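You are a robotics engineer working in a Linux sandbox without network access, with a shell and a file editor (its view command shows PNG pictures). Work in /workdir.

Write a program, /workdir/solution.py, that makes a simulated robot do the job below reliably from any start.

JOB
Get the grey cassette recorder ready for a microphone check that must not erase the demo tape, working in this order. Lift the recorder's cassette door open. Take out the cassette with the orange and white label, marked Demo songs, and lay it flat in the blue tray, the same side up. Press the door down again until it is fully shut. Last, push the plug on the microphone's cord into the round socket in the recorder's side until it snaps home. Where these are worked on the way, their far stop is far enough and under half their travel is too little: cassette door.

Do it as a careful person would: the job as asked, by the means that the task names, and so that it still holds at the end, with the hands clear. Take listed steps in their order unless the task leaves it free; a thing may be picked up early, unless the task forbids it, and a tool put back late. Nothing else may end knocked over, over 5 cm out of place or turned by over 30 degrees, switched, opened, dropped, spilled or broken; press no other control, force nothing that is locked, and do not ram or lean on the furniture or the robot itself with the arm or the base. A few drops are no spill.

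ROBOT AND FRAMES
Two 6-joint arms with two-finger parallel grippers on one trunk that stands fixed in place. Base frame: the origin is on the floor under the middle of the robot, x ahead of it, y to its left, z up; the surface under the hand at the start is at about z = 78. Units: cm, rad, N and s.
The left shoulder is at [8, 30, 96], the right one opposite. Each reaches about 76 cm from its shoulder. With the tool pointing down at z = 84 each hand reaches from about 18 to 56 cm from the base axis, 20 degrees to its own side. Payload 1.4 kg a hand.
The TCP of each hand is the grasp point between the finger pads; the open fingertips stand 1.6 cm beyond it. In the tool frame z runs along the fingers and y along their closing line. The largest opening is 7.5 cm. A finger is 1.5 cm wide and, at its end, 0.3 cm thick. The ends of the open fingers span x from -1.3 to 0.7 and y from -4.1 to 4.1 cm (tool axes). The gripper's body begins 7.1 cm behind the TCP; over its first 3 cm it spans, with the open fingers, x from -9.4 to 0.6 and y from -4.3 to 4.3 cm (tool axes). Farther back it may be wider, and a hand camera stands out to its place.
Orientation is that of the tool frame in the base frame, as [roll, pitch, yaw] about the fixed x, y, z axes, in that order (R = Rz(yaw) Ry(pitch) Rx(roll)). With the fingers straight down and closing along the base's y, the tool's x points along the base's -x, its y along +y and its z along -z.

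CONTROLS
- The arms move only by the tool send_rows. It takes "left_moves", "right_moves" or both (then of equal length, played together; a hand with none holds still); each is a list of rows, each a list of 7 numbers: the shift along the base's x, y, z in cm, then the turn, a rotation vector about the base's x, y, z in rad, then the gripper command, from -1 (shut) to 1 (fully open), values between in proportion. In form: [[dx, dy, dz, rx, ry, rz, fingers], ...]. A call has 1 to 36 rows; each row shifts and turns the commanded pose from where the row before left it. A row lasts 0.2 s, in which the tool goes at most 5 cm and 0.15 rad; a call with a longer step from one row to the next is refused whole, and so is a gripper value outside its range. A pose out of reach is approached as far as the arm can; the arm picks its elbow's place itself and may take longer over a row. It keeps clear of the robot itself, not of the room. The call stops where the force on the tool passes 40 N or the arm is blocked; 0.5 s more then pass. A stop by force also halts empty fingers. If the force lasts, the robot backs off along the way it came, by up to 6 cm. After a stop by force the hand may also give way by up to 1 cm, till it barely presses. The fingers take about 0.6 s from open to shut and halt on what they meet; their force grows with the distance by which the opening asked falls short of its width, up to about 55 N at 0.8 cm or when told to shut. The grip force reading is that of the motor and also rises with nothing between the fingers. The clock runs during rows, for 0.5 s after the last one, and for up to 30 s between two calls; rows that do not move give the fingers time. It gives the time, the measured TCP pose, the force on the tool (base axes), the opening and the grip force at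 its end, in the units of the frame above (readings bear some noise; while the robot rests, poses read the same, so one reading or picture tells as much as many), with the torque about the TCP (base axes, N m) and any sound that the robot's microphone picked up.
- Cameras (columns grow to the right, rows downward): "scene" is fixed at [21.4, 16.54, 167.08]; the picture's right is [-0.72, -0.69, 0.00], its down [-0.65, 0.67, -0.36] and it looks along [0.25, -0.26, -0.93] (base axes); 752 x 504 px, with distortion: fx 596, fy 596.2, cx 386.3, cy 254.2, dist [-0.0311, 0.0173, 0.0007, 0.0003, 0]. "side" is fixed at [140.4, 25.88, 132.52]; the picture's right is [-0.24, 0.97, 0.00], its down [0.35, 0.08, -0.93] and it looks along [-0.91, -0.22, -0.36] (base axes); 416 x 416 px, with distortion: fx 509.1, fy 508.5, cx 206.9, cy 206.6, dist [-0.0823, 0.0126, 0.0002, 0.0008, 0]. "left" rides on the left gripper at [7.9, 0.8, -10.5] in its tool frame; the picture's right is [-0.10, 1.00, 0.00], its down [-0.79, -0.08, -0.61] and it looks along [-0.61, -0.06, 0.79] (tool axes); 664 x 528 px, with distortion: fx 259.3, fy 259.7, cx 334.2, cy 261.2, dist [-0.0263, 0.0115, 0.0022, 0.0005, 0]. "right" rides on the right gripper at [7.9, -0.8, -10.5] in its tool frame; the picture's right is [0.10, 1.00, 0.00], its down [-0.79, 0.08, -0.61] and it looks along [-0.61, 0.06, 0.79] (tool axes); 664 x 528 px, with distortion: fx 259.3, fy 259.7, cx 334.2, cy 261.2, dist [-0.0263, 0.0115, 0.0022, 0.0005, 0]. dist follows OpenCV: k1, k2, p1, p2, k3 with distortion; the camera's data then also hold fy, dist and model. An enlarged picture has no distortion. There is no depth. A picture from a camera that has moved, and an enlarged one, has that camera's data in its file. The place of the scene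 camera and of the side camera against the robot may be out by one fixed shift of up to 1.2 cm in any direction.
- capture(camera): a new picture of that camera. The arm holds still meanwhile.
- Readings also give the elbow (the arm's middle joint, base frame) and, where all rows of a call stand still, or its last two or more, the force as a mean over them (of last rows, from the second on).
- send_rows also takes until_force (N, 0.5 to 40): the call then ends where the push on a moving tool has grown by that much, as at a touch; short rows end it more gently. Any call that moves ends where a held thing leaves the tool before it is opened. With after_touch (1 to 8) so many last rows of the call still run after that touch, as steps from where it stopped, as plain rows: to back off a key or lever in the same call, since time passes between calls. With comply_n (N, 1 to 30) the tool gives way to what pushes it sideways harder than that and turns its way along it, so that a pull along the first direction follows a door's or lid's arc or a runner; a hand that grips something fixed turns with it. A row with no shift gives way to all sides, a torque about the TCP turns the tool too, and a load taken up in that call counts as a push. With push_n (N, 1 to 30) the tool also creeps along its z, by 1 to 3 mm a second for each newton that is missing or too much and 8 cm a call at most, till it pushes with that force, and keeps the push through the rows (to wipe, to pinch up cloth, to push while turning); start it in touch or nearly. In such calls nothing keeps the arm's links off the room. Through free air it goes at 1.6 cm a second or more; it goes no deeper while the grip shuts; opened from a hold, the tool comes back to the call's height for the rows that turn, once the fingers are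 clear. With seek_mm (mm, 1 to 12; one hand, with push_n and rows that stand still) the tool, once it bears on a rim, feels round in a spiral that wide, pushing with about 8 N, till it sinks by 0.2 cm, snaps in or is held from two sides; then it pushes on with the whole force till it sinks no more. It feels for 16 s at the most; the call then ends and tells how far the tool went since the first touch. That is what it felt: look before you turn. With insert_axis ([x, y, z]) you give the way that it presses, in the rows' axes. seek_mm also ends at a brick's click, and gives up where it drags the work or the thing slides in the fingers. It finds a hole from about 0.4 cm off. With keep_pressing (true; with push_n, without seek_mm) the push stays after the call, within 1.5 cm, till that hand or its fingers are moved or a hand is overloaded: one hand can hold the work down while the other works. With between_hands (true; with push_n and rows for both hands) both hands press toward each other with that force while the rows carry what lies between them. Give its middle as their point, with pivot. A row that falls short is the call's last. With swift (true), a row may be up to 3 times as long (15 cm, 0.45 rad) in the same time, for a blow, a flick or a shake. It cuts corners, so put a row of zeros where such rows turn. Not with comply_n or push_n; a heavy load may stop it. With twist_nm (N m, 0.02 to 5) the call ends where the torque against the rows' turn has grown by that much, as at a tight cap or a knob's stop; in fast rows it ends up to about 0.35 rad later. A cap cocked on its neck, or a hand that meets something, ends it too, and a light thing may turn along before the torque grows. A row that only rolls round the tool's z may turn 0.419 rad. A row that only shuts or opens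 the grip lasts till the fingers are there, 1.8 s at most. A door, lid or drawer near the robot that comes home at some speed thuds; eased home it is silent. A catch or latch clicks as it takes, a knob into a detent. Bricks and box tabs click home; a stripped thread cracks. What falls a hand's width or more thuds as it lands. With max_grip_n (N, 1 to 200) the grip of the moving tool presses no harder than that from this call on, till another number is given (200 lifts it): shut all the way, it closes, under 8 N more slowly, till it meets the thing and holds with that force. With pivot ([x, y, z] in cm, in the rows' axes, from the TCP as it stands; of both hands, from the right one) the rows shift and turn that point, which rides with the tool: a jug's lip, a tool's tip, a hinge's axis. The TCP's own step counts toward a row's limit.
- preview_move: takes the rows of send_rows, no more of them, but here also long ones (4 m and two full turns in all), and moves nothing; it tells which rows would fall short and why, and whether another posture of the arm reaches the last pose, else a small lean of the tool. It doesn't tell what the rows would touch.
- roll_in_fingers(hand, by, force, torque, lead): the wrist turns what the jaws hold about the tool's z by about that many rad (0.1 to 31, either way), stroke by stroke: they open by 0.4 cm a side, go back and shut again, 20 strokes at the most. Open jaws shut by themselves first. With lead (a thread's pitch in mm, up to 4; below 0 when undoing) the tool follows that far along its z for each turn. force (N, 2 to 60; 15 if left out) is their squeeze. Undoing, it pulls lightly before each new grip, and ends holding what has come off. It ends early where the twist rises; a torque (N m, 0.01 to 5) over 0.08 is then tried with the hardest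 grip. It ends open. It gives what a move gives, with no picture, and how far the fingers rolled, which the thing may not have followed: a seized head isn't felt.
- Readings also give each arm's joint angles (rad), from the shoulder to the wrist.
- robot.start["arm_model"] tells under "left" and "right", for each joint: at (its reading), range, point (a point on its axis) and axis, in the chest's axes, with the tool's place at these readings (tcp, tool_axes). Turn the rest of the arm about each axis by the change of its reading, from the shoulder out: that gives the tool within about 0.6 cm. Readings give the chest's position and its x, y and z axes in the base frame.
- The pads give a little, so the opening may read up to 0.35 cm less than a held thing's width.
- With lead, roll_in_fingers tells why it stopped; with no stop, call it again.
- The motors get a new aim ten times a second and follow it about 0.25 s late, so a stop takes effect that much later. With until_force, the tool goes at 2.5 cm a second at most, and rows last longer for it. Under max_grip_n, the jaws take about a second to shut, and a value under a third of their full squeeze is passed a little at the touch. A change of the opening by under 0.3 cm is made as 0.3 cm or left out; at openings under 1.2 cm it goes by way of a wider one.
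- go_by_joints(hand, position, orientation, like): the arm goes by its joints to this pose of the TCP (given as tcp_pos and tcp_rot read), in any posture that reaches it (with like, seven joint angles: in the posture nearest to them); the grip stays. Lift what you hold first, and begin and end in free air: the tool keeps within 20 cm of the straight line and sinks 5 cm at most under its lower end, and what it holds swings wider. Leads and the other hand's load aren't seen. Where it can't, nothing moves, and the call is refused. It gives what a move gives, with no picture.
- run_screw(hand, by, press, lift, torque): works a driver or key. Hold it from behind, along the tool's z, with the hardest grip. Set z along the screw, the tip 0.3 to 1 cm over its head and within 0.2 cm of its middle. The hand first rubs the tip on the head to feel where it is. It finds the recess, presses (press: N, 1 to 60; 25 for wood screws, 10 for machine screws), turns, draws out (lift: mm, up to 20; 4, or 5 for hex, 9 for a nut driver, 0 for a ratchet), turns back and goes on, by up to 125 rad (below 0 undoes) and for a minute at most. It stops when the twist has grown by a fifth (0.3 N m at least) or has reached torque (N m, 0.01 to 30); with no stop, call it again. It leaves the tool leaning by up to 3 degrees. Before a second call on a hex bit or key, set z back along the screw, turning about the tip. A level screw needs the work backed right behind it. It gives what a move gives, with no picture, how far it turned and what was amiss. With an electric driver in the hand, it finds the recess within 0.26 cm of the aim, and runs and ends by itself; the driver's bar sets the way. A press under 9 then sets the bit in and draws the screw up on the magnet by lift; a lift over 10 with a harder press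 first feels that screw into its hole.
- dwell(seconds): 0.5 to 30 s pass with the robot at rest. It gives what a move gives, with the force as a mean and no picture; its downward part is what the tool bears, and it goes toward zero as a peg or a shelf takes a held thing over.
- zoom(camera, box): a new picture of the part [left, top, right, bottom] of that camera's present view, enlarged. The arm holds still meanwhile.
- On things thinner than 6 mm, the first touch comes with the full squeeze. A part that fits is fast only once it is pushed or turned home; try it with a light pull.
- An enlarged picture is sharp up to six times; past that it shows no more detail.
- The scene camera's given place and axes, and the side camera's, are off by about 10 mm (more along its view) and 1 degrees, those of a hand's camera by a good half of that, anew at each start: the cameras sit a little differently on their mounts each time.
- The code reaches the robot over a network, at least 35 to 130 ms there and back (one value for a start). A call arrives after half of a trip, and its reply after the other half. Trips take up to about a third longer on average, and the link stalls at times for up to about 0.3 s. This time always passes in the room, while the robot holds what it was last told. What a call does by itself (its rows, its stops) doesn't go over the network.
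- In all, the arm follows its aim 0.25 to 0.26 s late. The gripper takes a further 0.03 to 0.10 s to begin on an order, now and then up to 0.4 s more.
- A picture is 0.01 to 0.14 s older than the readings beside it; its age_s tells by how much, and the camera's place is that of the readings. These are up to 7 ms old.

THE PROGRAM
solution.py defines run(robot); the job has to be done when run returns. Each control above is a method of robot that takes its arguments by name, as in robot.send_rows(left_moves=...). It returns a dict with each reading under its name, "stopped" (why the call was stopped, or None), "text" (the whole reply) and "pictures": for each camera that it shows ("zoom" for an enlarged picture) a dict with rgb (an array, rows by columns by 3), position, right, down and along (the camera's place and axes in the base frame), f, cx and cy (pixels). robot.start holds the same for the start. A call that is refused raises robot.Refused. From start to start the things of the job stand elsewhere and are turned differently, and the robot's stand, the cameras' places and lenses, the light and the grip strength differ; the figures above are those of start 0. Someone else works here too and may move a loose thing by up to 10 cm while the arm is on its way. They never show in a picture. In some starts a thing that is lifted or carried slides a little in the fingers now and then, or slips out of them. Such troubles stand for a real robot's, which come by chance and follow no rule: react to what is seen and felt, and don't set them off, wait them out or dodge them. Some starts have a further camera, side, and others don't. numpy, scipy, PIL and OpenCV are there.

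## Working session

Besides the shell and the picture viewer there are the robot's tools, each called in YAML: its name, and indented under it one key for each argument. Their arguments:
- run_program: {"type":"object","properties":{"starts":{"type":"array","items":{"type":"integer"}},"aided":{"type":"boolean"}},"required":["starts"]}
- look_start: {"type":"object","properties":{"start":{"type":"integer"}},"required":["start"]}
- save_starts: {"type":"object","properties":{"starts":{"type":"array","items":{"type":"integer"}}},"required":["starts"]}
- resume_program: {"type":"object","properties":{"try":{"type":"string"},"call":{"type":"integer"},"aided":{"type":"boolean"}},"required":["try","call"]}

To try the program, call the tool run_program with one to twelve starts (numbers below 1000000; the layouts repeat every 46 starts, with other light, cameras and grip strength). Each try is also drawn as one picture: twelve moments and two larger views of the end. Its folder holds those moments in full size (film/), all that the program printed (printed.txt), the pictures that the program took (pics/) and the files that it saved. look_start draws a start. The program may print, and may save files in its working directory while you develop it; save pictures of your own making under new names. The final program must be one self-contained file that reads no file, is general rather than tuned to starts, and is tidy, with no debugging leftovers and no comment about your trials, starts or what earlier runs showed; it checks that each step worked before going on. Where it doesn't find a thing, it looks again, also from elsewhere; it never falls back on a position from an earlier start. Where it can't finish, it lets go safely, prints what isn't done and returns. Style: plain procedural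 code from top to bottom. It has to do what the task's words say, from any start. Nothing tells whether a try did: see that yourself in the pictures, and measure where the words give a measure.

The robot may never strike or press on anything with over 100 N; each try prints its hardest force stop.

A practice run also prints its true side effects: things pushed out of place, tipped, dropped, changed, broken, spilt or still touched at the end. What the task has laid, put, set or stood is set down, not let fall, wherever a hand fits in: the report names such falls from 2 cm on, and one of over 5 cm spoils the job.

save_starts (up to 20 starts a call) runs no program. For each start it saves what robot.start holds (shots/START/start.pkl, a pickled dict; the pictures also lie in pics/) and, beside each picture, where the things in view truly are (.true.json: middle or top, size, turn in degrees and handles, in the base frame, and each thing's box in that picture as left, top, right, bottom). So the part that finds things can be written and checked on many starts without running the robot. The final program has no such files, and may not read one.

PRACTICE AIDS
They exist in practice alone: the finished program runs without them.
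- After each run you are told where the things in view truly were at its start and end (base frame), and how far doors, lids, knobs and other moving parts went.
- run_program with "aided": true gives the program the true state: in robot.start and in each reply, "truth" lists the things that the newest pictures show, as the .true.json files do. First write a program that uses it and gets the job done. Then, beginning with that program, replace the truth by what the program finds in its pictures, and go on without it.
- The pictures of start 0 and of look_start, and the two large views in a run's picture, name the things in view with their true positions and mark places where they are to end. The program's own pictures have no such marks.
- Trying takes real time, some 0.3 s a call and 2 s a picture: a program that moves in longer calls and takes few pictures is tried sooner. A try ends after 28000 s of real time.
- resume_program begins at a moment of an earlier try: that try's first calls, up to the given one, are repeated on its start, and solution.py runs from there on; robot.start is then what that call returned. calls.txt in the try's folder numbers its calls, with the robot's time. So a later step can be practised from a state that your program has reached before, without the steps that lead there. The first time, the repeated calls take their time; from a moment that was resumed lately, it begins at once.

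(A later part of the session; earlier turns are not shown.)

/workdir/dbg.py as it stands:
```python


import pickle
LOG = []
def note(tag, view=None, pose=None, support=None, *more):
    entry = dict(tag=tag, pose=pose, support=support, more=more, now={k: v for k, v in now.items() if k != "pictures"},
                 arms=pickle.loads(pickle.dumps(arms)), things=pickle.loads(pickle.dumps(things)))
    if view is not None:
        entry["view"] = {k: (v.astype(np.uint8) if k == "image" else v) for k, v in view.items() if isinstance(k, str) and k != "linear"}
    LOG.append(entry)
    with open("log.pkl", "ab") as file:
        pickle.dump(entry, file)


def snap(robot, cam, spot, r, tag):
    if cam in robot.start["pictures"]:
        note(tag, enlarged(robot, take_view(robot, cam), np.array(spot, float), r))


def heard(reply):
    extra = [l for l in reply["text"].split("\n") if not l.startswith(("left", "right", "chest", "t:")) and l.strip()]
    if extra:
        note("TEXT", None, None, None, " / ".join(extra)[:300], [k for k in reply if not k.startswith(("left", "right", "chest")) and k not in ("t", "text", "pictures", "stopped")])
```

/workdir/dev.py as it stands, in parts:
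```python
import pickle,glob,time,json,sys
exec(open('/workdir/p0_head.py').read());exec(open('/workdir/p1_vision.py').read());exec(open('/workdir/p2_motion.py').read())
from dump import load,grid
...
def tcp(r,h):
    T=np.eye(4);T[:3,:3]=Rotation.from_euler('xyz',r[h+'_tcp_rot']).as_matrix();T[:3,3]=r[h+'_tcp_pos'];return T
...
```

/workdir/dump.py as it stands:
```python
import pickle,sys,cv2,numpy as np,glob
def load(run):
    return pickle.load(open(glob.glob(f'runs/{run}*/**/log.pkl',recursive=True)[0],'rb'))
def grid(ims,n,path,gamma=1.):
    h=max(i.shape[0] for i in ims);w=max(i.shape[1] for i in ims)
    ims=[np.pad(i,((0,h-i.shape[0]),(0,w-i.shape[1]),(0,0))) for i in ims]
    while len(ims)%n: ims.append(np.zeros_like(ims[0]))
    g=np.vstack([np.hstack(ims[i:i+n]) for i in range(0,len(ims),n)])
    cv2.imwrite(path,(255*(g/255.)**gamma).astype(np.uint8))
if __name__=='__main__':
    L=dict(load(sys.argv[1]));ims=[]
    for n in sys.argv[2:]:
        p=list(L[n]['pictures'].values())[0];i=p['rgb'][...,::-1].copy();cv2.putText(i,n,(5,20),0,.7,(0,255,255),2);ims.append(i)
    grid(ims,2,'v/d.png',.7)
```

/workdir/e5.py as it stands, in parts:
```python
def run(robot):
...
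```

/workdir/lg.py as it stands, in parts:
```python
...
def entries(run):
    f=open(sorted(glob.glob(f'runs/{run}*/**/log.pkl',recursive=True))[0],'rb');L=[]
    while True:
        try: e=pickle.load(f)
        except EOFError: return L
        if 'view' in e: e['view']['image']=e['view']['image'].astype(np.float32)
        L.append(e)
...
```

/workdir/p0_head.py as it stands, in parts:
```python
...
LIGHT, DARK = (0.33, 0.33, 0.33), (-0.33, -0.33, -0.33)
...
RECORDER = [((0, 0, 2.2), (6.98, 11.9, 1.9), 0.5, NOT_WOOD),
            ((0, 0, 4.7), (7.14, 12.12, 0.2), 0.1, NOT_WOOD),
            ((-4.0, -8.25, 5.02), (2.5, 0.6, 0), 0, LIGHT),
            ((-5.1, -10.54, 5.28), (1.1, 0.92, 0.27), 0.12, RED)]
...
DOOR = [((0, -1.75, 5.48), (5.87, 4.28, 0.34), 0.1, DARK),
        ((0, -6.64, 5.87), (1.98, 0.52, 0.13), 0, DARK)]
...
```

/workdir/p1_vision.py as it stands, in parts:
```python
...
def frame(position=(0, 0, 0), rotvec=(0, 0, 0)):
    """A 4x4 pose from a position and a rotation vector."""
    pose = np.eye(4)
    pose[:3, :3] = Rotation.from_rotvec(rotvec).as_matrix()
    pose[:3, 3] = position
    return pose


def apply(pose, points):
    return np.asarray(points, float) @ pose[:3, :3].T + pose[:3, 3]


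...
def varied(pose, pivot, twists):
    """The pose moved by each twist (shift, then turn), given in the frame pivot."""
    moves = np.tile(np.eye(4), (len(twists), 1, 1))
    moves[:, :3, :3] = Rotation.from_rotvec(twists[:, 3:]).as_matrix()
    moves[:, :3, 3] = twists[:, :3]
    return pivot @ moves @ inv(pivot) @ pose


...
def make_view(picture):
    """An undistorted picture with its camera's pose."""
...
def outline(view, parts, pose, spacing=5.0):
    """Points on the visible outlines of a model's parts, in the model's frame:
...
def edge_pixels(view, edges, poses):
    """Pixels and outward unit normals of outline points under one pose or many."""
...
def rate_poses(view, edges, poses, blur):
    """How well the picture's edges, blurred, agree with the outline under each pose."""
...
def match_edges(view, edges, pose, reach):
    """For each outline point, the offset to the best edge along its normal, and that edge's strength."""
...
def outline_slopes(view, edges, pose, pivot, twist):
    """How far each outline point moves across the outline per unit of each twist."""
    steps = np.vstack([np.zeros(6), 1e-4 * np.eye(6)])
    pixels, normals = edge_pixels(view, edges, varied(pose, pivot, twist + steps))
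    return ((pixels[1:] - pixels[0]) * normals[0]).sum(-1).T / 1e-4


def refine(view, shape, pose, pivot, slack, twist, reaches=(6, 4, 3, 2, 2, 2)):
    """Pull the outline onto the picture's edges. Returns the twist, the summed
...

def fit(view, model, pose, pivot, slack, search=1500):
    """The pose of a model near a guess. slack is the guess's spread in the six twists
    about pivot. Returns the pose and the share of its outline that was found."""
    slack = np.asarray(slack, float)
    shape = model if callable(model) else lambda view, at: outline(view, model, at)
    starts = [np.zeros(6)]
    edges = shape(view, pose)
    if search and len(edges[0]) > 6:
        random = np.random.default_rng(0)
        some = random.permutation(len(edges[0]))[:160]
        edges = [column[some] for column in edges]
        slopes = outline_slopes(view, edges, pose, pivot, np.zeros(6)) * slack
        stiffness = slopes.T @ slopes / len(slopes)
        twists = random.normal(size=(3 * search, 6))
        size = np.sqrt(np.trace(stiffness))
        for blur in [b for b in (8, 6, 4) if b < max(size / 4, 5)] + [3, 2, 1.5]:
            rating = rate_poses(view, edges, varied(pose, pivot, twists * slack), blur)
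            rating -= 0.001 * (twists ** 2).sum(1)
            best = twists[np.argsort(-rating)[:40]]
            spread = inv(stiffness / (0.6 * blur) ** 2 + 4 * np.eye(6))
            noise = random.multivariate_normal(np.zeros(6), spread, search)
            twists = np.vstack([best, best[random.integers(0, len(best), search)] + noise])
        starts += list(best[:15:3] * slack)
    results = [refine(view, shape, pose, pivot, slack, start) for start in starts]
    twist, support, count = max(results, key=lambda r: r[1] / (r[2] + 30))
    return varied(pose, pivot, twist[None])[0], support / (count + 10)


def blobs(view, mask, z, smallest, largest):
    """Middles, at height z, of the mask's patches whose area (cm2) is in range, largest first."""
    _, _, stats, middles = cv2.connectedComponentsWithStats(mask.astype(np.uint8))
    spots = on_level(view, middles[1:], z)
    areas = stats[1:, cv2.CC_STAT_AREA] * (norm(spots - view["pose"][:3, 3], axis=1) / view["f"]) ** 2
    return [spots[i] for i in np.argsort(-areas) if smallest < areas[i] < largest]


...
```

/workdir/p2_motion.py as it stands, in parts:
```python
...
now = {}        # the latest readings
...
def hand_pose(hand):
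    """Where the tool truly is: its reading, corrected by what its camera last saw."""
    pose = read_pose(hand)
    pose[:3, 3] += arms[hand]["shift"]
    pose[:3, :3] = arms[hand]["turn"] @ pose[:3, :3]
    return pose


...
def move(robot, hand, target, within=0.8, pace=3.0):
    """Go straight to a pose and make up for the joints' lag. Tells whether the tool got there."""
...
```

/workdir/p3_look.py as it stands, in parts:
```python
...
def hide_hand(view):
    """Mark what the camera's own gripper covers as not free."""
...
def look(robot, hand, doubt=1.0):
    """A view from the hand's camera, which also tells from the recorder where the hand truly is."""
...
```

```bash
cd /workdir && python3 lg.py 008 -f | sed 's/r:7.51\[[^]]*\]//' | cut -c1-260
```

```text
0 t0.8 fingers left [39.5  30.52 88.24] y-179.7 0.83 l:7.51[0.7, 0.4, -0.2]  
1 t0.8 recorder scene [53.78  9.61 79.11] y0.1 0.72 l:7.51[0.7, 0.4, -0.2]  
2 t0.8 plug scene [37.09  9.71 78.6 ] y-12.0 0.67 l:7.51[0.7, 0.4, -0.2]  
3 t9.9 look left [54.43 11.7  75.09] y4.7 0.39 [-0.65 -2.08  2.91] [ 1.  -1.1 -4.6] l:4.00[-0.3, 0.5, 2.8]  
4 t9.9 plug left [38.24  8.85 78.6 ] y-10.5 0.33 l:4.00[-0.3, 0.5, 2.8]  
5 t17.6 look left [54.09  9.95 78.66] y0.6 0.38 [-0.31 -0.33 -0.66] [ 0.   0.6 -0.5] l:3.94[-15.0, 7.7, 24.5]  
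6 t17.6 plug left [38.54  8.8  78.6 ] y-10.4 0.24 l:3.94[-15.0, 7.7, 24.5]  
7 t19.6 TEXT  stops so far: 1, the hardest at 44 N / stopped in row 1 (left hand): the force on the tool passed its limit at 44 N (the readings are from after the stop); the commanded pose is now the measured one ['stops so far', 'stopped in row 1 (left hand)'
8 t20.8 TEXT  stops so far: 1, the hardest at 44 N ['stops so far'] l:3.98[-5.7, 1.7, 16.5]  
9 t21.8 TEXT  stops so far: 1, the hardest at 44 N ['stops so far'] l:3.98[-11.6, 3.2, 22.2]  
10 t22.7 TEXT  stops so far: 1, the hardest at 44 N ['stops so far'] l:3.96[-15.4, 5.5, 28.9]  
11 t24.0 TEXT  stops so far: 2, the hardest at 44 N / stopped in row 2 (left hand): the force on the tool passed its limit at 40 N (the readings are from after the stop); the commanded pose is now the measured one ['stops so far', 'stopped in row 2 (left hand)
12 t25.0 TEXT  stops so far: 2, the hardest at 44 N ['stops so far'] l:3.98[-7.4, 2.9, 21.6]  
13 t25.9 TEXT  stops so far: 2, the hardest at 44 N ['stops so far'] l:3.98[-15.3, 6.5, 27.4]  
14 t27.0 TEXT  stops so far: 3, the hardest at 44 N / stopped in row 1 (left hand): the force on the tool passed its limit at 40 N (the readings are from after the stop); the commanded pose is now the measured one ['stops so far', 'stopped in row 1 (left hand)
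15 t27.0 down  [ 1.34  0.27 -1.62] [ 0.  -3.3  2.8] l:4.00[0.6, -0.4, 4.6]  stopped in row 1 (left hand): the force on the tool passed its limit at 40 N (the readings are from after the stop); the commanded pose is now the measured one
16 t28.8 TEXT  stops so far: 3, the hardest at 44 N ['stops so far'] l:1.04[-0.1, 0.9, 2.7]  
17 t28.8 held  [-0.28  0.81  3.25] y176.9 l:1.04[-0.1, 0.9, 2.7]  
18 t29.6 TEXT  stops so far: 3, the hardest at 44 N ['stops so far'] l:1.04[-1.4, 0.5, -3.5]  
19 t30.3 TEXT  stops so far: 3, the hardest at 44 N ['stops so far'] l:1.04[0.2, -1.3, -2.4]  
20 t31.3 TEXT  stops so far: 3, the hardest at 44 N ['stops so far'] l:1.04[-3.9, 6.5, 1.1]  
21 t32.1 TEXT  stops so far: 3, the hardest at 44 N ['stops so far'] l:1.04[-5.3, 5.3, 0.8]  
22 t32.1 look left [53.87  9.87 78.13] y0.4 0.37 [-0.08 -0.26 -0.13] [ 0.3 -0.2 -0.3] l:1.04[-5.3, 5.3, 0.8]  
23 t32.1 plug left [39.76  6.49 80.29] y-0.1 l:1.04[-5.3, 5.3, 0.8]  
24 t33.8 TEXT  stops so far: 3, the hardest at 44 N ['stops so far'] l:1.04[-3.7, 1.8, 0.1]  
25 t34.5 TEXT  stops so far: 3, the hardest at 44 N ['stops so far'] l:1.04[-0.2, -0.3, 1.9]  
26 t35.4 TEXT  stops so far: 3, the hardest at 44 N ['stops so far'] l:1.04[-2.3, 1.6, 1.1]  
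27 t36.2 TEXT  stops so far: 3, the hardest at 44 N ['stops so far'] l:1.04[-2.0, 0.3, 0.0]  
28 t37.0 TEXT  stops so far: 3, the hardest at 44 N ['stops so far'] l:1.04[-3.3, 0.9, 0.0]  
29 t37.7 TEXT  stops so far: 3, the hardest at 44 N ['stops so far'] l:1.04[0.0, -0.5, -0.3]  
30 t38.5 TEXT  stops so far: 3, the hardest at 44 N ['stops so far'] l:1.04[0.1, -0.3, 0.1]  
31 t39.3 TEXT  stops so far: 3, the hardest at 44 N ['stops so far'] l:1.04[1.3, -1.6, 0.5]  
32 t39.3 look left [53.77  9.81 78.04] y0.3 0.37 [ 0.01 -0.2  -0.04] [-0.   0.  -0.2] l:1.04[1.3, -1.6, 0.5]  
33 t39.3 plug left [41.33  6.46 80.38] y-0.1 [-0.05  0.14  0.01] [ 0.2 -0.2  0.1] l:1.04[1.3, -1.6, 0.5]  
34 t40.8 TEXT  stops so far: 3, the hardest at 44 N ['stops so far'] l:1.04[0.8, -1.3, 0.0]  
35 t41.6 TEXT  stops so far: 3, the hardest at 44 N ['stops so far'] l:1.04[-0.1, 0.6, 0.0]  
36 t42.4 TEXT  stops so far: 3, the hardest at 44 N ['stops so far'] l:1.04[-0.3, -0.1, -0.4]  
37 t43.1 TEXT  stops so far: 3, the hardest at 44 N ['stops so far'] l:1.04[-1.5, -0.5, -0.2]  
38 t43.9 TEXT  stops so far: 3, the hardest at 44 N ['stops so far'] l:1.04[1.2, -2.1, 1.3]  
39 t44.7 TEXT  stops so far: 3, the hardest at 44 N ['stops so far'] l:1.04[5.1, -2.7, -2.0]  
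40 t45.5 TEXT  stops so far: 3, the hardest at 44 N ['stops so far'] l:1.04[-2.0, 1.5, -0.8]  
41 t46.2 TEXT  stops so far: 3, the hardest at 44 N ['stops so far'] l:1.04[-3.2, 1.8, -0.7]  
42 t46.2 plug left [41.41  6.67 80.39] y0.1 [-0.02 -0.06  0.01] [-0.2 -0.1 -0. ] l:1.04[-3.2, 1.8, -0.7]  
43 t47.2 TEXT  stops so far: 3, the hardest at 44 N ['stops so far'] l:1.04[-3.8, 1.7, 0.2]  
44 t47.2 push  [-0.   -0.07  0.29] [-0.1 -0.3 -0. ] l:1.04[-3.8, 1.7, 0.2]  
45 t47.9 TEXT  stops so far: 3, the hardest at 44 N ['stops so far'] l:1.04[-3.7, 1.9, 0.5]  
46 t47.9 push  [ 0.29 -0.27  0.47] [-0.3 -0.6  0. ] l:1.04[-3.7, 1.9, 0.5]  
47 t48.7 TEXT  stops so far: 3, the hardest at 44 N ['stops so far'] l:1.04[-3.5, 1.8, 0.8]  
48 t48.7 push  [ 0.54 -0.1   0.48] [-0.2 -0.6  0.1] l:1.04[-3.5, 1.8, 0.8]  
49 t49.5 TEXT  stops so far: 3, the hardest at 44 N ['stops so far'] l:1.04[-4.7, 3.2, 1.7]  
50 t49.5 push  [ 0.84 -0.09  0.57] [-0.1 -0.6  0.2] l:1.04[-4.7, 3.2, 1.7]  
51 t50.3 TEXT  stops so far: 3, the hardest at 44 N ['stops so far'] l:1.04[-3.1, 1.8, 0.3]  
52 t50.3 push  [ 1.22 -0.06  0.5 ] [-0.1 -0.6  0.2] l:1.04[-3.1, 1.8, 0.3]  
53 t50.3 plug left [43.02  6.54 80.91] y0.3 l:1.04[-3.1, 1.8, 0.3]  
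54 t51.2 TEXT  stops so far: 3, the hardest at 44 N ['stops so far'] l:1.04[-3.9, 2.3, 0.2]  
55 t51.2 push  [1.53 0.01 0.51] [-0.1 -0.6  0.2] l:1.04[-3.9, 2.3, 0.2]  
56 t52.0 TEXT  stops so far: 3, the hardest at 44 N ['stops so far'] l:1.04[-5.4, 3.7, 1.6]  
57 t52.0 push  [1.76 0.02 0.53] [-0.1 -0.7  0.2] l:1.04[-5.4, 3.7, 1.6]  
58 t52.8 TEXT  stops so far: 3, the hardest at 44 N ['stops so far'] l:1.04[-5.5, 2.1, 0.0]  
59 t52.8 push  [ 2.07 -0.02  0.55] [-0.1 -0.7  0.2] l:1.04[-5.5, 2.1, 0.0]  
60 t53.5 TEXT  stops so far: 3, the hardest at 44 N ['stops so far'] l:1.04[-4.1, 1.7, 0.3]  
61 t53.5 push  [ 2.45 -0.06  0.47] [-0.  -0.6  0.3] l:1.04[-4.1, 1.7, 0.3]  
62 t54.3 TEXT  stops so far: 3, the hardest at 44 N ['stops so far'] l:1.04[-5.3, 2.2, 0.7]  
63 t54.3 push  [ 2.49 -0.07  0.47] [ 0.2 -0.3  0.3] l:1.04[-5.3, 2.2, 0.7]  
64 t54.3 plug left [44.28  6.54 80.87] y0.3 l:1.04[-5.3, 2.2, 0.7]  
65 t55.3 TEXT  stops so far: 3, the hardest at 44 N ['stops so far'] l:1.04[-5.0, 3.2, 1.4]  
66 t55.3 push  [ 2.49 -0.05  0.49] [ 0.3  0.1 -0.1] l:1.04[-5.0, 3.2, 1.4]  
67 t56.0 TEXT  stops so far: 3, the hardest at 44 N ['stops so far'] l:1.04[-6.3, 1.6, 2.0]  
68 t56.0 push  [ 2.49 -0.04  0.51] [ 0.7  0.7 -0.2] l:1.04[-6.3, 1.6, 2.0]  
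69 t56.8 TEXT  stops so far: 3, the hardest at 44 N ['stops so far'] l:1.04[-7.7, 2.9, 2.5]  
70 t56.8 push  [ 2.47 -0.03  0.53] [ 0.9  1.3 -0.5] l:1.04[-7.7, 2.9, 2.5]  
71 t57.6 TEXT  stops so far: 3, the hardest at 44 N ['stops so far'] l:1.04[-8.6, 1.4, 3.5]  
72 t57.6 push  [ 2.47 -0.02  0.56] [ 1.2  1.8 -0.6] l:1.04[-8.6, 1.4, 3.5]  
73 t58.4 TEXT  stops so far: 3, the hardest at 44 N ['stops so far'] l:1.04[-9.4, 3.1, 3.8]  
74 t58.4 push  [ 2.47 -0.02  0.57] [ 1.3  2.2 -0.7] l:1.04[-9.4, 3.1, 3.8]  
75 t59.1 TEXT  stops so far: 3, the hardest at 44 N ['stops so far'] l:1.04[-9.7, 3.1, 5.6]  
76 t59.1 push  [2.47 0.   0.6 ] [ 1.5  2.9 -1. ] l:1.04[-9.7, 3.1, 5.6]  
77 t59.1 plug left [44.2   6.61 80.95] y-0.9 l:1.04[-9.7, 3.1, 5.6]  
78 t61.1 TEXT  stops so far: 3, the hardest at 44 N ['stops so far'] l:2.92[-8.9, 3.7, 7.2]  
79 t62.4 TEXT  stops so far: 3, the hardest at 44 N ['stops so far'] l:2.95[-1.0, 0.8, -2.2]  
80 t63.1 TEXT  stops so far: 3, the hardest at 44 N ['stops so far'] l:2.95[5.5, -3.0, 0.7]  
81 t63.9 TEXT  stops so far: 3, the hardest at 44 N ['stops so far'] l:2.95[5.4, -2.9, -1.3]  
82 t63.9 look left [52.35  8.61 79.13] y-2.0 0.60 [ 1.44  1.01 -1.13] [ 1.3 -2.2  2. ] l:2.95[5.4, -2.9, -1.3]  
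83 t63.9 end left  l:2.95[5.4, -2.9, -1.3]  
```

```bash
cd /workdir && sed -i 's/l.startswith(("left", "right", "chest", "t:"))/l.startswith(("left", "right", "chest", "t:", "stops so"))/' dbg.py && python3 lg.py 008 3 4 22 23 82 83
```

```text
(no output)
```

View /workdir/v/d.png

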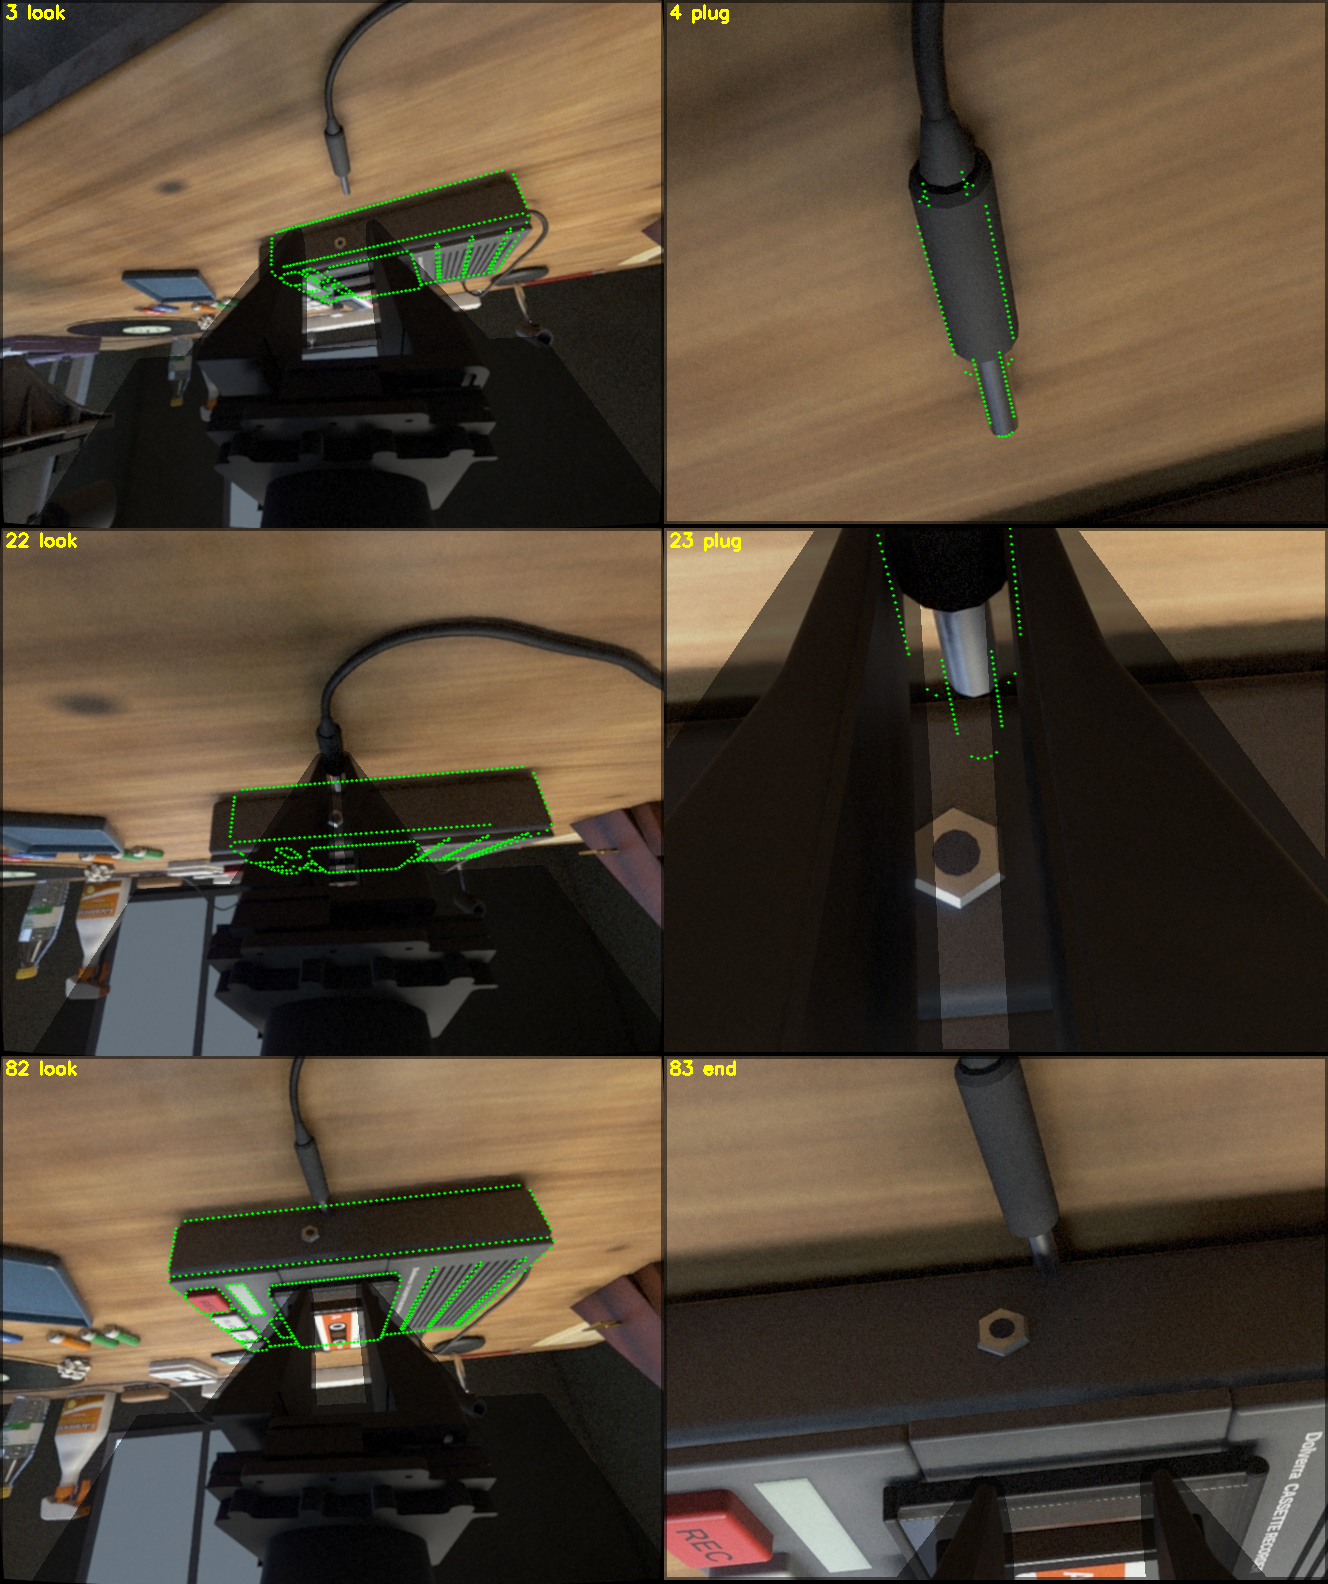

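```bash
cd /workdir
sed -i 's/^exec(open(.\/workdir\/p0_head.py.).read());.*/for _f in ("p0_head","p1_vision","p2_motion","p3_look","p4_job"): exec(open(f"\/workdir\/{_f}.py").read())/' dev.py
cat > mkset.py <<'EOF'
from lg import *
from multiprocessing import Pool
cv2.setNumThreads(1)
items=[]
for run,c in(('004_start13',(54,10)),('004_start22',(59,10))):
    for n,r in load(run):
        if 'state' not in r: continue
        h=n.rstrip('0123456789');v=make_view(r['pictures'][h]);v['camera']=h;now.clear();now.update(r['state']);hide_hand(v)
        items.append((run[-2:]+n,v,frame((*c,78)),hand_pose(h)[:3,3]))
for run in('006','007','008'):
    for i,e in enumerate(entries(run)):
        if e['tag']=='look' and (run!='008' or i in(3,82)): items.append((f'{run}_{i}',e['view'],e['things']['recorder'],tcp(e['now'],e['view']['camera'])[:3,3]))
def one(it):
    n,v,R,p=it
    P,q=fit(v,RECORDER+DOOR,R,frame(p),(1,1,1,.04,.04,.04),6000)
    v={k:(x.astype(np.uint8) if k=='image' else x) for k,x in v.items() if isinstance(k,str) and k!='linear'}
    return n,v,P,p,q
with Pool(2) as p: out=p.map(one,items)
pickle.dump(out,open('set.pkl','wb'))
for n,v,P,p,q in out: print(n,f'{q:.2f} h{apply(inv(P),v["pose"][:3,3])[2]-5:.0f}',end=' | ')
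EOF
OMP_NUM_THREADS=1 python3 mkset.py
cat > t7.py <<'EOF'
from dev import *
S=pickle.load(open('set.pkl','rb'));acc={}
for n,v,P,p,q in S:
    if q<.5: continue
    v['image']=v['image'].astype(np.float32)
    M=RECORDER+DOOR
    for k in range(len(M)):
        e=outline(v,[(m,h,r,t if j==k else None) for j,(m,h,r,t) in enumerate(M)],P)
        if len(e[0])<2: continue
        o,s,f=match_edges(v,e,P,2)
        for pt,tg,oo,ss,ff in zip(e[0],e[1],o,s,f):
            if not ff: continue
            ax=np.abs(tg).argmax();d=np.sign(np.round(pt-M[k][0],2)).astype(int);d[ax]=0
            acc.setdefault((k,'xyz'[ax],tuple(d.tolist())) if k<3 or k>9 else (k,),[]).append((ss*np.exp(-.5*oo**2),oo if ss>.3 else np.nan))
for k in sorted(acc):
    a=np.array(acc[k])
    if len(a)>60: print(k,len(a),f'{a[:,0].mean():.2f} off {np.nanmedian(a[:,1]):.2f}')
EOF
python3 t7.py
```

```text
13right0 0.51 h21 | 13right1 0.55 h17 | 13right2 0.55 h13 | 13right3 0.56 h10 | 13right4 0.51 h7 | 13right5 0.48 h5 | 13right6 0.62 h9 | 13right7 0.41 h8 | 13right8 0.44 h10 | 13right9 0.54 h4 | 13right10 0.55 h19 | 13left11 0.58 h23 | 13left12 0.55 h19 | 13left13 0.53 h14 | 13left14 0.57 h11 | 13left15 0.56 h9 | 13left16 0.59 h7 | 13left17 0.66 h10 | 13left18 0.38 h10 | 13left19 0.47 h11 | 13left20 0.50 h5 | 13left21 0.56 h20 | 22right0 0.41 h19 | 22right1 0.43 h18 | 22right2 0.53 h13 | 22right3 0.52 h10 | 22right4 0.49 h8 | 22right5 0.38 h5 | 22right6 0.63 h9 | 22right7 0.41 h8 | 22right8 0.47 h11 | 22right9 0.57 h4 | 22right10 0.56 h16 | 22left11 0.57 h22 | 22left12 0.57 h18 | 22left13 0.57 h13 | 22left14 0.59 h11 | 22left15 0.61 h8 | 22left16 0.35 h6 | 22left17 0.64 h9 | 22left18 0.39 h9 | 22left19 0.63 h11 | 22left20 0.54 h5 | 22left21 0.55 h20 | 006_3 0.61 h16 | 006_5 0.66 h12 | 006_7 0.65 h10 |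 007_4 0.60 h16 | 007_7 0.65 h14 | 007_9 0.62 h11 | 007_12 0.46 h7 | 007_15 0.56 h8 | 007_17 0.55 h11 | 007_18 0.56 h9 | 008_3 0.39 h10 | 008_82 0.60 h9 | (0, 'x', (0, -1, 1)) 130 0.88 off -0.22
(0, 'x', (0, 1, 1)) 103 0.87 off 0.20
(0, 'y', (-1, 0, -1)) 1061 0.40 off 0.09
(0, 'z', (-1, -1, 0)) 192 0.87 off -0.10
(0, 'z', (-1, 1, 0)) 110 0.68 off -0.07
(1, 'x', (0, -1, 1)) 546 0.47 off -0.02
(1, 'x', (0, 1, 1)) 552 0.74 off -0.07
(1, 'y', (-1, 0, -1)) 1492 0.17 off -0.05
(1, 'y', (1, 0, 1)) 926 0.62 off -0.13
(2, 'x', (0, -1, 0)) 359 0.97 off -0.05
(2, 'x', (0, 1, 0)) 363 0.96 off -0.13
(2, 'y', (-1, 0, 0)) 124 0.89 off -0.05
(2, 'y', (1, 0, 0)) 111 0.85 off -0.19
(3,) 692 0.53 off 0.22
(4,) 595 0.45 off 0.07
(5,) 492 0.47 off 0.05
(6,) 396 0.48 off 0.04
(7,) 1151 0.94 off 0.12
(8,) 1123 0.88 off 0.06
(9,) 1015 0.80 off 0.17
(10, 'x', (0, -1, -1)) 86 0.76 off -0.25
(10, 'x', (0, -1, 1)) 488 0.40 off 0.67
(10, 'x', (0, 1, -1)) 130 0.79 off 0.02
(10, 'x', (0, 1, 1)) 475 0.77 off -0.11
(10, 'y', (-1, 0, -1)) 865 0.41 off -0.03
(10, 'y', (1, 0, 1)) 636 0.23 off 0.08
(11, 'x', (0, -1, 1)) 166 0.93 off -0.17
(11, 'x', (0, 1, -1)) 86 0.20 off 0.10
(11, 'y', (-1, 0, -1)) 95 0.66 off 0.01
(11, 'y', (1, 0, 1)) 88 0.59 off -0.31
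```

```bash
cd /workdir && cat > t8.py <<'EOF'
from dev import *
from multiprocessing import Pool
cv2.setNumThreads(1)
S=pickle.load(open('set.pkl','rb'))
BLUISH=(-.25,0,.65)
base=RECORDER+DOOR
R2=[RECORDER[0],((0,0,4.7),(7.14,12.12,.2),.1,None),((0,0,5.0),(7.22,12.2,0),0,BLUISH)]+RECORDER[2:]
bars=[((s*5.82,-1.75,5.46),(.15,4.37,.42),0,DARK) for s in(1,-1)]+[((0,-5.95,5.46),(5.97,.17,.42),0,DARK),((0,2.4,5.6),(5.7,.01,.01),.25,DARK),DOOR[1]]
nut=[((-7.62,-3,2.4),(.0,.3,.35),.28,(.7,0,-.3))]
V={'base':base,'plate':R2+DOOR,'bars':R2+bars,'nut':R2+bars+nut}
def one(a):
    i,name=a;n,v,P,p,q=S[i];v=dict(v);v['image']=v['image'].astype(np.float32);M=V[name];rng=np.random.default_rng(i);out=[]
    sl=np.array([1,1,1,.04,.04,.04])
    P0,q0=fit(v,M,P,frame(p),sl*.15,0)
    for k in range(3):
        G=varied(P0,frame(p),(rng.normal(size=6)*sl*1.1)[None])[0]
        F,f=fit(v,M,G,frame(p),sl);out.append((norm(apply(F@inv(P0),p)-p),f))
    return q0,out,apply(P0@inv(P),p)-p
for name in sys.argv[1:]:
    t=time.time()
    with Pool(2) as pl: r=pl.map(one,[(i,name) for i in range(len(S))])
    print(name,f'mean support {np.mean([x[0] for x in r]):.3f} min {min(x[0] for x in r):.2f} fails',sum(o[0]>.3 for x in r for o in x[1]),'shift',np.median([x[2] for x in r],0),f'{time.time()-t:.0f}s')
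    print('  ',' '.join(f'{S[i][0]}({x[0]:.2f}):{o[0]:.1f}/{o[1]:.2f}' for i,x in enumerate(r) for o in x[1] if o[0]>.3))
EOF
OMP_NUM_THREADS=1 python3 t8.py base plate bars nut
```

```text
base mean support 0.538 min 0.37 fails 42 shift [-0.  0.  0.] 48s
   13right0(0.51):0.6/0.51 13right0(0.51):0.8/0.51 13right3(0.56):0.4/0.51 13right7(0.41):0.5/0.31 13right8(0.44):1.0/0.60 13right8(0.44):1.0/0.60 13right9(0.54):0.4/0.57 13left12(0.55):0.4/0.58 13left13(0.53):3.7/0.32 13left15(0.56):0.4/0.49 13left15(0.56):0.4/0.51 13left18(0.37):2.1/0.28 13left18(0.37):1.4/0.36 13left19(0.47):1.1/0.59 13left19(0.47):1.1/0.59 13left20(0.50):0.6/0.51 22right0(0.41):0.5/0.42 22right0(0.41):0.5/0.43 22right1(0.44):1.6/0.44 22right1(0.44):0.5/0.43 22right2(0.52):0.5/0.57 22right2(0.52):0.4/0.57 22right4(0.49):1.0/0.33 22right8(0.47):1.0/0.61 22right8(0.47):1.0/0.62 22right8(0.47):1.0/0.61 22right9(0.58):0.7/0.55 22left16(0.41):1.1/0.62 22left16(0.41):0.6/0.45 22left16(0.41):2.4/0.30 22left18(0.39):4.7/0.27 22left18(0.39):0.9/0.38 22left20(0.54):0.4/0.56 22left20(0.54):1.2/0.53 007_4(0.60):0.5/0.57 007_12(0.46):1.6/0.39 007_12(0.46):0.9/0.39 007_15(0.57):2.2/0.45 007_15(0.57):2.2/0.45 008_3(0.39):3.6/0.44 008_3(0.39):2.5/0.57 008_3(0.39):2.7/0.50
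plate mean support 0.549 min 0.31 fails 52 shift [-0.  0. -0.] 46s
   13right2(0.51):0.4/0.61 13right2(0.51):0.4/0.61 13right2(0.51):0.4/0.61 13right6(0.62):2.2/0.39 13right7(0.38):0.5/0.29 13right7(0.38):0.3/0.44 13right7(0.38):0.3/0.44 13right8(0.44):0.9/0.65 13right8(0.44):0.9/0.65 13right8(0.44):1.0/0.65 13right9(0.49):0.7/0.54 13right9(0.49):0.8/0.57 13right9(0.49):0.9/0.49 13left13(0.57):5.0/0.28 13left14(0.58):4.7/0.35 13left15(0.57):0.4/0.38 13left16(0.58):1.6/0.28 13left18(0.34):0.9/0.34 13left18(0.34):2.2/0.26 13left18(0.34):0.4/0.41 13left19(0.47):1.0/0.64 13left19(0.47):1.0/0.64 13left19(0.47):1.0/0.64 13left20(0.50):1.1/0.48 13left20(0.50):0.9/0.52 22right0(0.41):0.7/0.53 22right0(0.41):0.7/0.53 22right0(0.41):0.7/0.53 22right1(0.42):0.8/0.50 22right1(0.42):1.0/0.53 22right1(0.42):0.9/0.52 22right8(0.45):1.0/0.65 22right8(0.45):0.9/0.65 22right8(0.45):1.0/0.65 22right9(0.52):0.6/0.54 22right9(0.52):0.7/0.55 22left16(0.39):1.1/0.60 22left16(0.39):0.3/0.42 22left16(0.39):1.1/0.60 22left18(0.31):4.7/0.31 22left18(0.31):0.9/0.37 22left18(0.31):0.8/0.42 22left20(0.51):0.3/0.53 22left20(0.51):0.8/0.53 007_12(0.48):1.7/0.42 007_12(0.48):1.6/0.42 007_15(0.56):2.0/0.48 007_15(0.56):2.1/0.48 007_15(0.56):2.1/0.48 008_3(0.44):3.5/0.56 008_3(0.44):3.7/0.54 008_3(0.44):2.2/0.54
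bars mean support 0.500 min 0.26 fails 54 shift [-0.01  0.   -0.01] 52s
   13right2(0.50):0.3/0.58 13right2(0.50):0.3/0.58 13right3(0.49):2.1/0.37 13right7(0.36):0.7/0.31 13right8(0.39):0.9/0.61 13right8(0.39):0.9/0.62 13right8(0.39):0.9/0.61 13right9(0.46):1.0/0.55 13right9(0.46):1.1/0.55 13right9(0.46):1.0/0.56 13left13(0.52):3.6/0.32 13left14(0.50):3.9/0.32 13left14(0.50):0.7/0.25 13left16(0.50):2.4/0.35 13left18(0.30):0.7/0.33 13left18(0.30):2.0/0.21 13left18(0.30):0.5/0.36 13left19(0.42):1.0/0.61 13left19(0.42):1.0/0.61 13left19(0.42):1.0/0.61 13left20(0.49):1.1/0.50 13left20(0.49):1.7/0.53 13left20(0.49):1.2/0.52 22right0(0.41):0.7/0.50 22right0(0.41):0.7/0.50 22right0(0.41):0.7/0.50 22right1(0.41):0.8/0.48 22right1(0.41):1.1/0.43 22right1(0.41):1.0/0.49 22right4(0.46):1.4/0.27 22right7(0.39):0.4/0.29 22right8(0.42):1.0/0.64 22right8(0.42):0.9/0.64 22right8(0.42):1.0/0.64 22right9(0.51):0.8/0.54 22right9(0.51):0.9/0.55 22right9(0.51):0.8/0.54 22left15(0.52):0.3/0.33 22left16(0.33):1.1/0.50 22left16(0.33):1.1/0.50 22left16(0.33):2.7/0.31 22left18(0.26):0.7/0.31 22left18(0.26):0.8/0.27 22left18(0.26):1.2/0.32 22left20(0.49):1.1/0.52 22left20(0.49):1.3/0.54 22left20(0.49):1.0/0.53 007_12(0.49):1.6/0.41 007_12(0.49):1.5/0.41 007_15(0.56):2.1/0.47 007_15(0.56):1.7/0.45 008_3(0.42):2.3/0.53 008_3(0.42):3.7/0.52 008_3(0.42):2.3/0.54
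nut mean support 0.497 min 0.26 fails 56 shift [-0.01  0.   -0.01] 48s
   13right2(0.50):0.3/0.58 13right2(0.50):0.3/0.58 13right3(0.49):2.0/0.36 13right7(0.36):0.5/0.31 13right7(0.36):0.7/0.31 13right8(0.39):0.9/0.60 13right8(0.39):0.9/0.61 13right8(0.39):0.9/0.61 13right9(0.46):0.9/0.54 13right9(0.46):1.2/0.54 13right9(0.46):1.0/0.54 13left13(0.52):3.6/0.32 13left14(0.50):4.0/0.31 13left14(0.50):2.5/0.28 13left18(0.30):0.5/0.36 13left18(0.30):1.2/0.35 13left18(0.30):0.5/0.35 13left19(0.42):1.0/0.60 13left19(0.42):1.0/0.60 13left19(0.42):1.0/0.60 13left20(0.48):1.2/0.50 13left20(0.48):1.2/0.50 13left20(0.48):1.2/0.50 22right0(0.41):0.7/0.50 22right0(0.41):0.7/0.50 22right0(0.41):0.7/0.50 22right1(0.41):0.8/0.48 22right1(0.41):1.0/0.49 22right1(0.41):1.0/0.49 22right3(0.49):1.2/0.31 22right7(0.39):0.5/0.32 22right7(0.39):0.3/0.33 22right8(0.41):1.0/0.63 22right8(0.41):0.9/0.63 22right8(0.41):1.0/0.63 22right9(0.49):0.8/0.52 22right9(0.49):0.9/0.53 22right9(0.49):0.8/0.53 22left15(0.51):0.3/0.34 22left16(0.33):1.1/0.50 22left16(0.33):0.5/0.41 22left16(0.33):2.1/0.30 22left18(0.26):3.3/0.22 22left18(0.26):0.5/0.29 22left18(0.26):0.8/0.26 22left20(0.48):1.0/0.52 22left20(0.48):1.3/0.53 22left20(0.48):1.0/0.52 007_12(0.49):1.6/0.41 007_12(0.49):1.0/0.38 007_15(0.55):1.9/0.44 007_15(0.55):2.1/0.47 007_15(0.55):2.0/0.44 008_3(0.41):3.6/0.52 008_3(0.41):3.8/0.52 008_3(0.41):2.3/0.54
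```

```bash
cd /workdir && python3 - <<'EOF'
s=open('/workdir/p1_vision.py').read()
a=s.index('def fit(view');b=s.index('def blobs')
s=s[:a]+'''def distinct(points, spacing, count):
    """The indices of the first points that keep this spacing from one another."""
    left, chosen = np.ones(len(points), bool), []
    while left.any() and len(chosen) < count:
        chosen.append(left.argmax())
        left &= norm(points - points[chosen[-1]], axis=1) > spacing
    return chosen


def fit(view, model, pose, pivot, slack, search=3000):
    """The pose of a model near a guess. slack is the guess's spread in the six twists
    about pivot. Returns the pose and the share of its outline that was found."""
    slack = np.asarray(slack, float)
    shape = model if callable(model) else lambda view, at: outline(view, model, at)
    starts = [np.zeros(6)]
    edges = shape(view, pose)
    random = np.random.default_rng(0)
    near = np.abs(edge_pixels(view, edges, pose)[0] - np.array(view["free"].shape[::-1]) / 2).max(1) < 400
    some = random.permutation(np.flatnonzero(near))[:200]
    if search and len(some) > 6:
        edges = [column[some] for column in edges]
        slopes = outline_slopes(view, edges, pose, pivot, np.zeros(6)) * slack
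        stiffness = slopes.T @ slopes / len(slopes)
        measure = np.linalg.cholesky(stiffness + 1e-6 * np.eye(6))
        twists = 1.2 * random.normal(size=(4 * search, 6))
        coarse = [blur for blur in (12, 8, 6, 4) if blur < max(np.sqrt(np.trace(stiffness)) / 5, 5)]
        for blur, count in [(blur, 40) for blur in coarse] + [(3, 30), (3, 20), (2, 15), (2, 10), (1.5, 8)]:
            rating = np.concatenate([rate_poses(view, edges, varied(pose, pivot, batch * slack), blur)
                                     for batch in np.array_split(twists, len(twists) // 400 + 1)])
            twists = twists[np.argsort(0.001 * (twists ** 2).sum(1) - rating)]
            best = twists[distinct(twists @ measure, 0.9 * blur, count)]
            spread = inv(stiffness / (0.55 * blur) ** 2 + 2 * np.eye(6))
            noise = random.multivariate_normal(np.zeros(6), spread, search) * random.uniform(0.3, 1.2, (search, 1))
            twists = np.vstack([best, best[np.arange(search) % len(best)] + noise])
        starts += list(best * slack)
    results = [refine(view, shape, pose, pivot, slack, start) for start in starts]
    twist, support, count = max(results, key=lambda r: r[1] / (r[2] + 30) - 0.002 * norm(r[0] / (slack + 1e-9)) ** 2)
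    return varied(pose, pivot, twist[None])[0], support / (count + 10)


'''+s[b:]
open('/workdir/p1_vision.py','w').write(s)
EOF
cat > t8.py <<'EOF'
from dev import *
from multiprocessing import Pool
cv2.setNumThreads(1)
S=pickle.load(open('set.pkl','rb'))
BLUISH=(-.25,0,.65)
base=RECORDER+DOOR
R2=[RECORDER[0],((0,0,4.7),(7.14,12.12,.2),.1,None),((0,0,5.0),(7.22,12.2,0),0,BLUISH)]+RECORDER[2:]+[((0,0,.25),(9,14,.3),0,None)]
bars=[((s*5.82,-1.75,5.46),(.15,4.37,.42),0,DARK) for s in(1,-1)]+[((0,-5.95,5.46),(5.97,.17,.42),0,DARK),DOOR[1]]
nut=[((-7.62,-3,2.4),(.0,.3,.35),.28,(.7,0,-.3))]
V={'base':base,'plate':R2+DOOR,'bars':R2+bars,'nut':R2+DOOR+nut}
def one(a):
    i,name=a;n,v,P,p,q=S[i];v=dict(v);v['image']=v['image'].astype(np.float32);M=V[name];rng=np.random.default_rng(i);out=[]
    sl=np.array([1,1,1,.04,.04,.04])
    out.append(fit(v,M,P,frame(p),sl,0))
    for k in range(3):
        G=varied(P,frame(p),(rng.normal(size=6)*sl)[None])[0]
        out.append(fit(v,M,G,frame(p),sl))
    P0,q0=max(out,key=lambda r:r[1])
    return q0,[(norm(apply(F@inv(P0),p)-p),f) for F,f in out[1:]],P0
for name in sys.argv[1:]:
    t=time.time()
    with Pool(2) as pl: r=pl.map(one,[(i,name) for i in range(len(S))])
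    print(name,f'mean support {np.mean([x[0] for x in r]):.3f} min {min(x[0] for x in r):.2f} fails',sum(o[0]>.3 for x in r for o in x[1]),f'{time.time()-t:.0f}s')
    print('  ',' '.join(f'{S[i][0]}({x[0]:.2f}):{o[0]:.1f}/{o[1]:.2f}' for i,x in enumerate(r) for o in x[1] if o[0]>.3))
    S=[(n,v,x[2],p,x[0]) for (n,v,P,p,q),x in zip(S,r)];pickle.dump(S,open('set.pkl','wb'))
EOF
OMP_NUM_THREADS=1 python3 t8.py plate bars nut
```

```text
plate mean support 0.605 min 0.43 fails 10 102s
   13right7(0.46):0.5/0.31 13right9(0.53):0.4/0.51 13left18(0.43):2.3/0.30 22right9(0.53):0.4/0.44 22right9(0.53):0.7/0.48 22left18(0.45):3.8/0.29 22left18(0.45):0.5/0.39 22left20(0.53):0.3/0.52 22left20(0.53):0.8/0.47 008_3(0.67):0.3/0.66
bars mean support 0.552 min 0.35 fails 9 117s
   13right9(0.52):1.5/0.49 13left18(0.43):0.6/0.41 13left18(0.43):0.4/0.39 22right9(0.50):0.5/0.50 22right9(0.50):0.6/0.49 22left16(0.50):1.2/0.34 22left20(0.49):0.9/0.46 22left20(0.49):0.9/0.49 22left20(0.49):1.5/0.49
nut mean support 0.603 min 0.44 fails 9 106s
   13right7(0.46):0.3/0.31 13right9(0.52):1.5/0.48 13left18(0.44):0.5/0.43 13left18(0.44):0.5/0.43 13left18(0.44):0.5/0.43 22right9(0.55):0.4/0.44 22right9(0.55):0.3/0.44 22left18(0.45):4.4/0.33 22left18(0.45):0.4/0.36
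```

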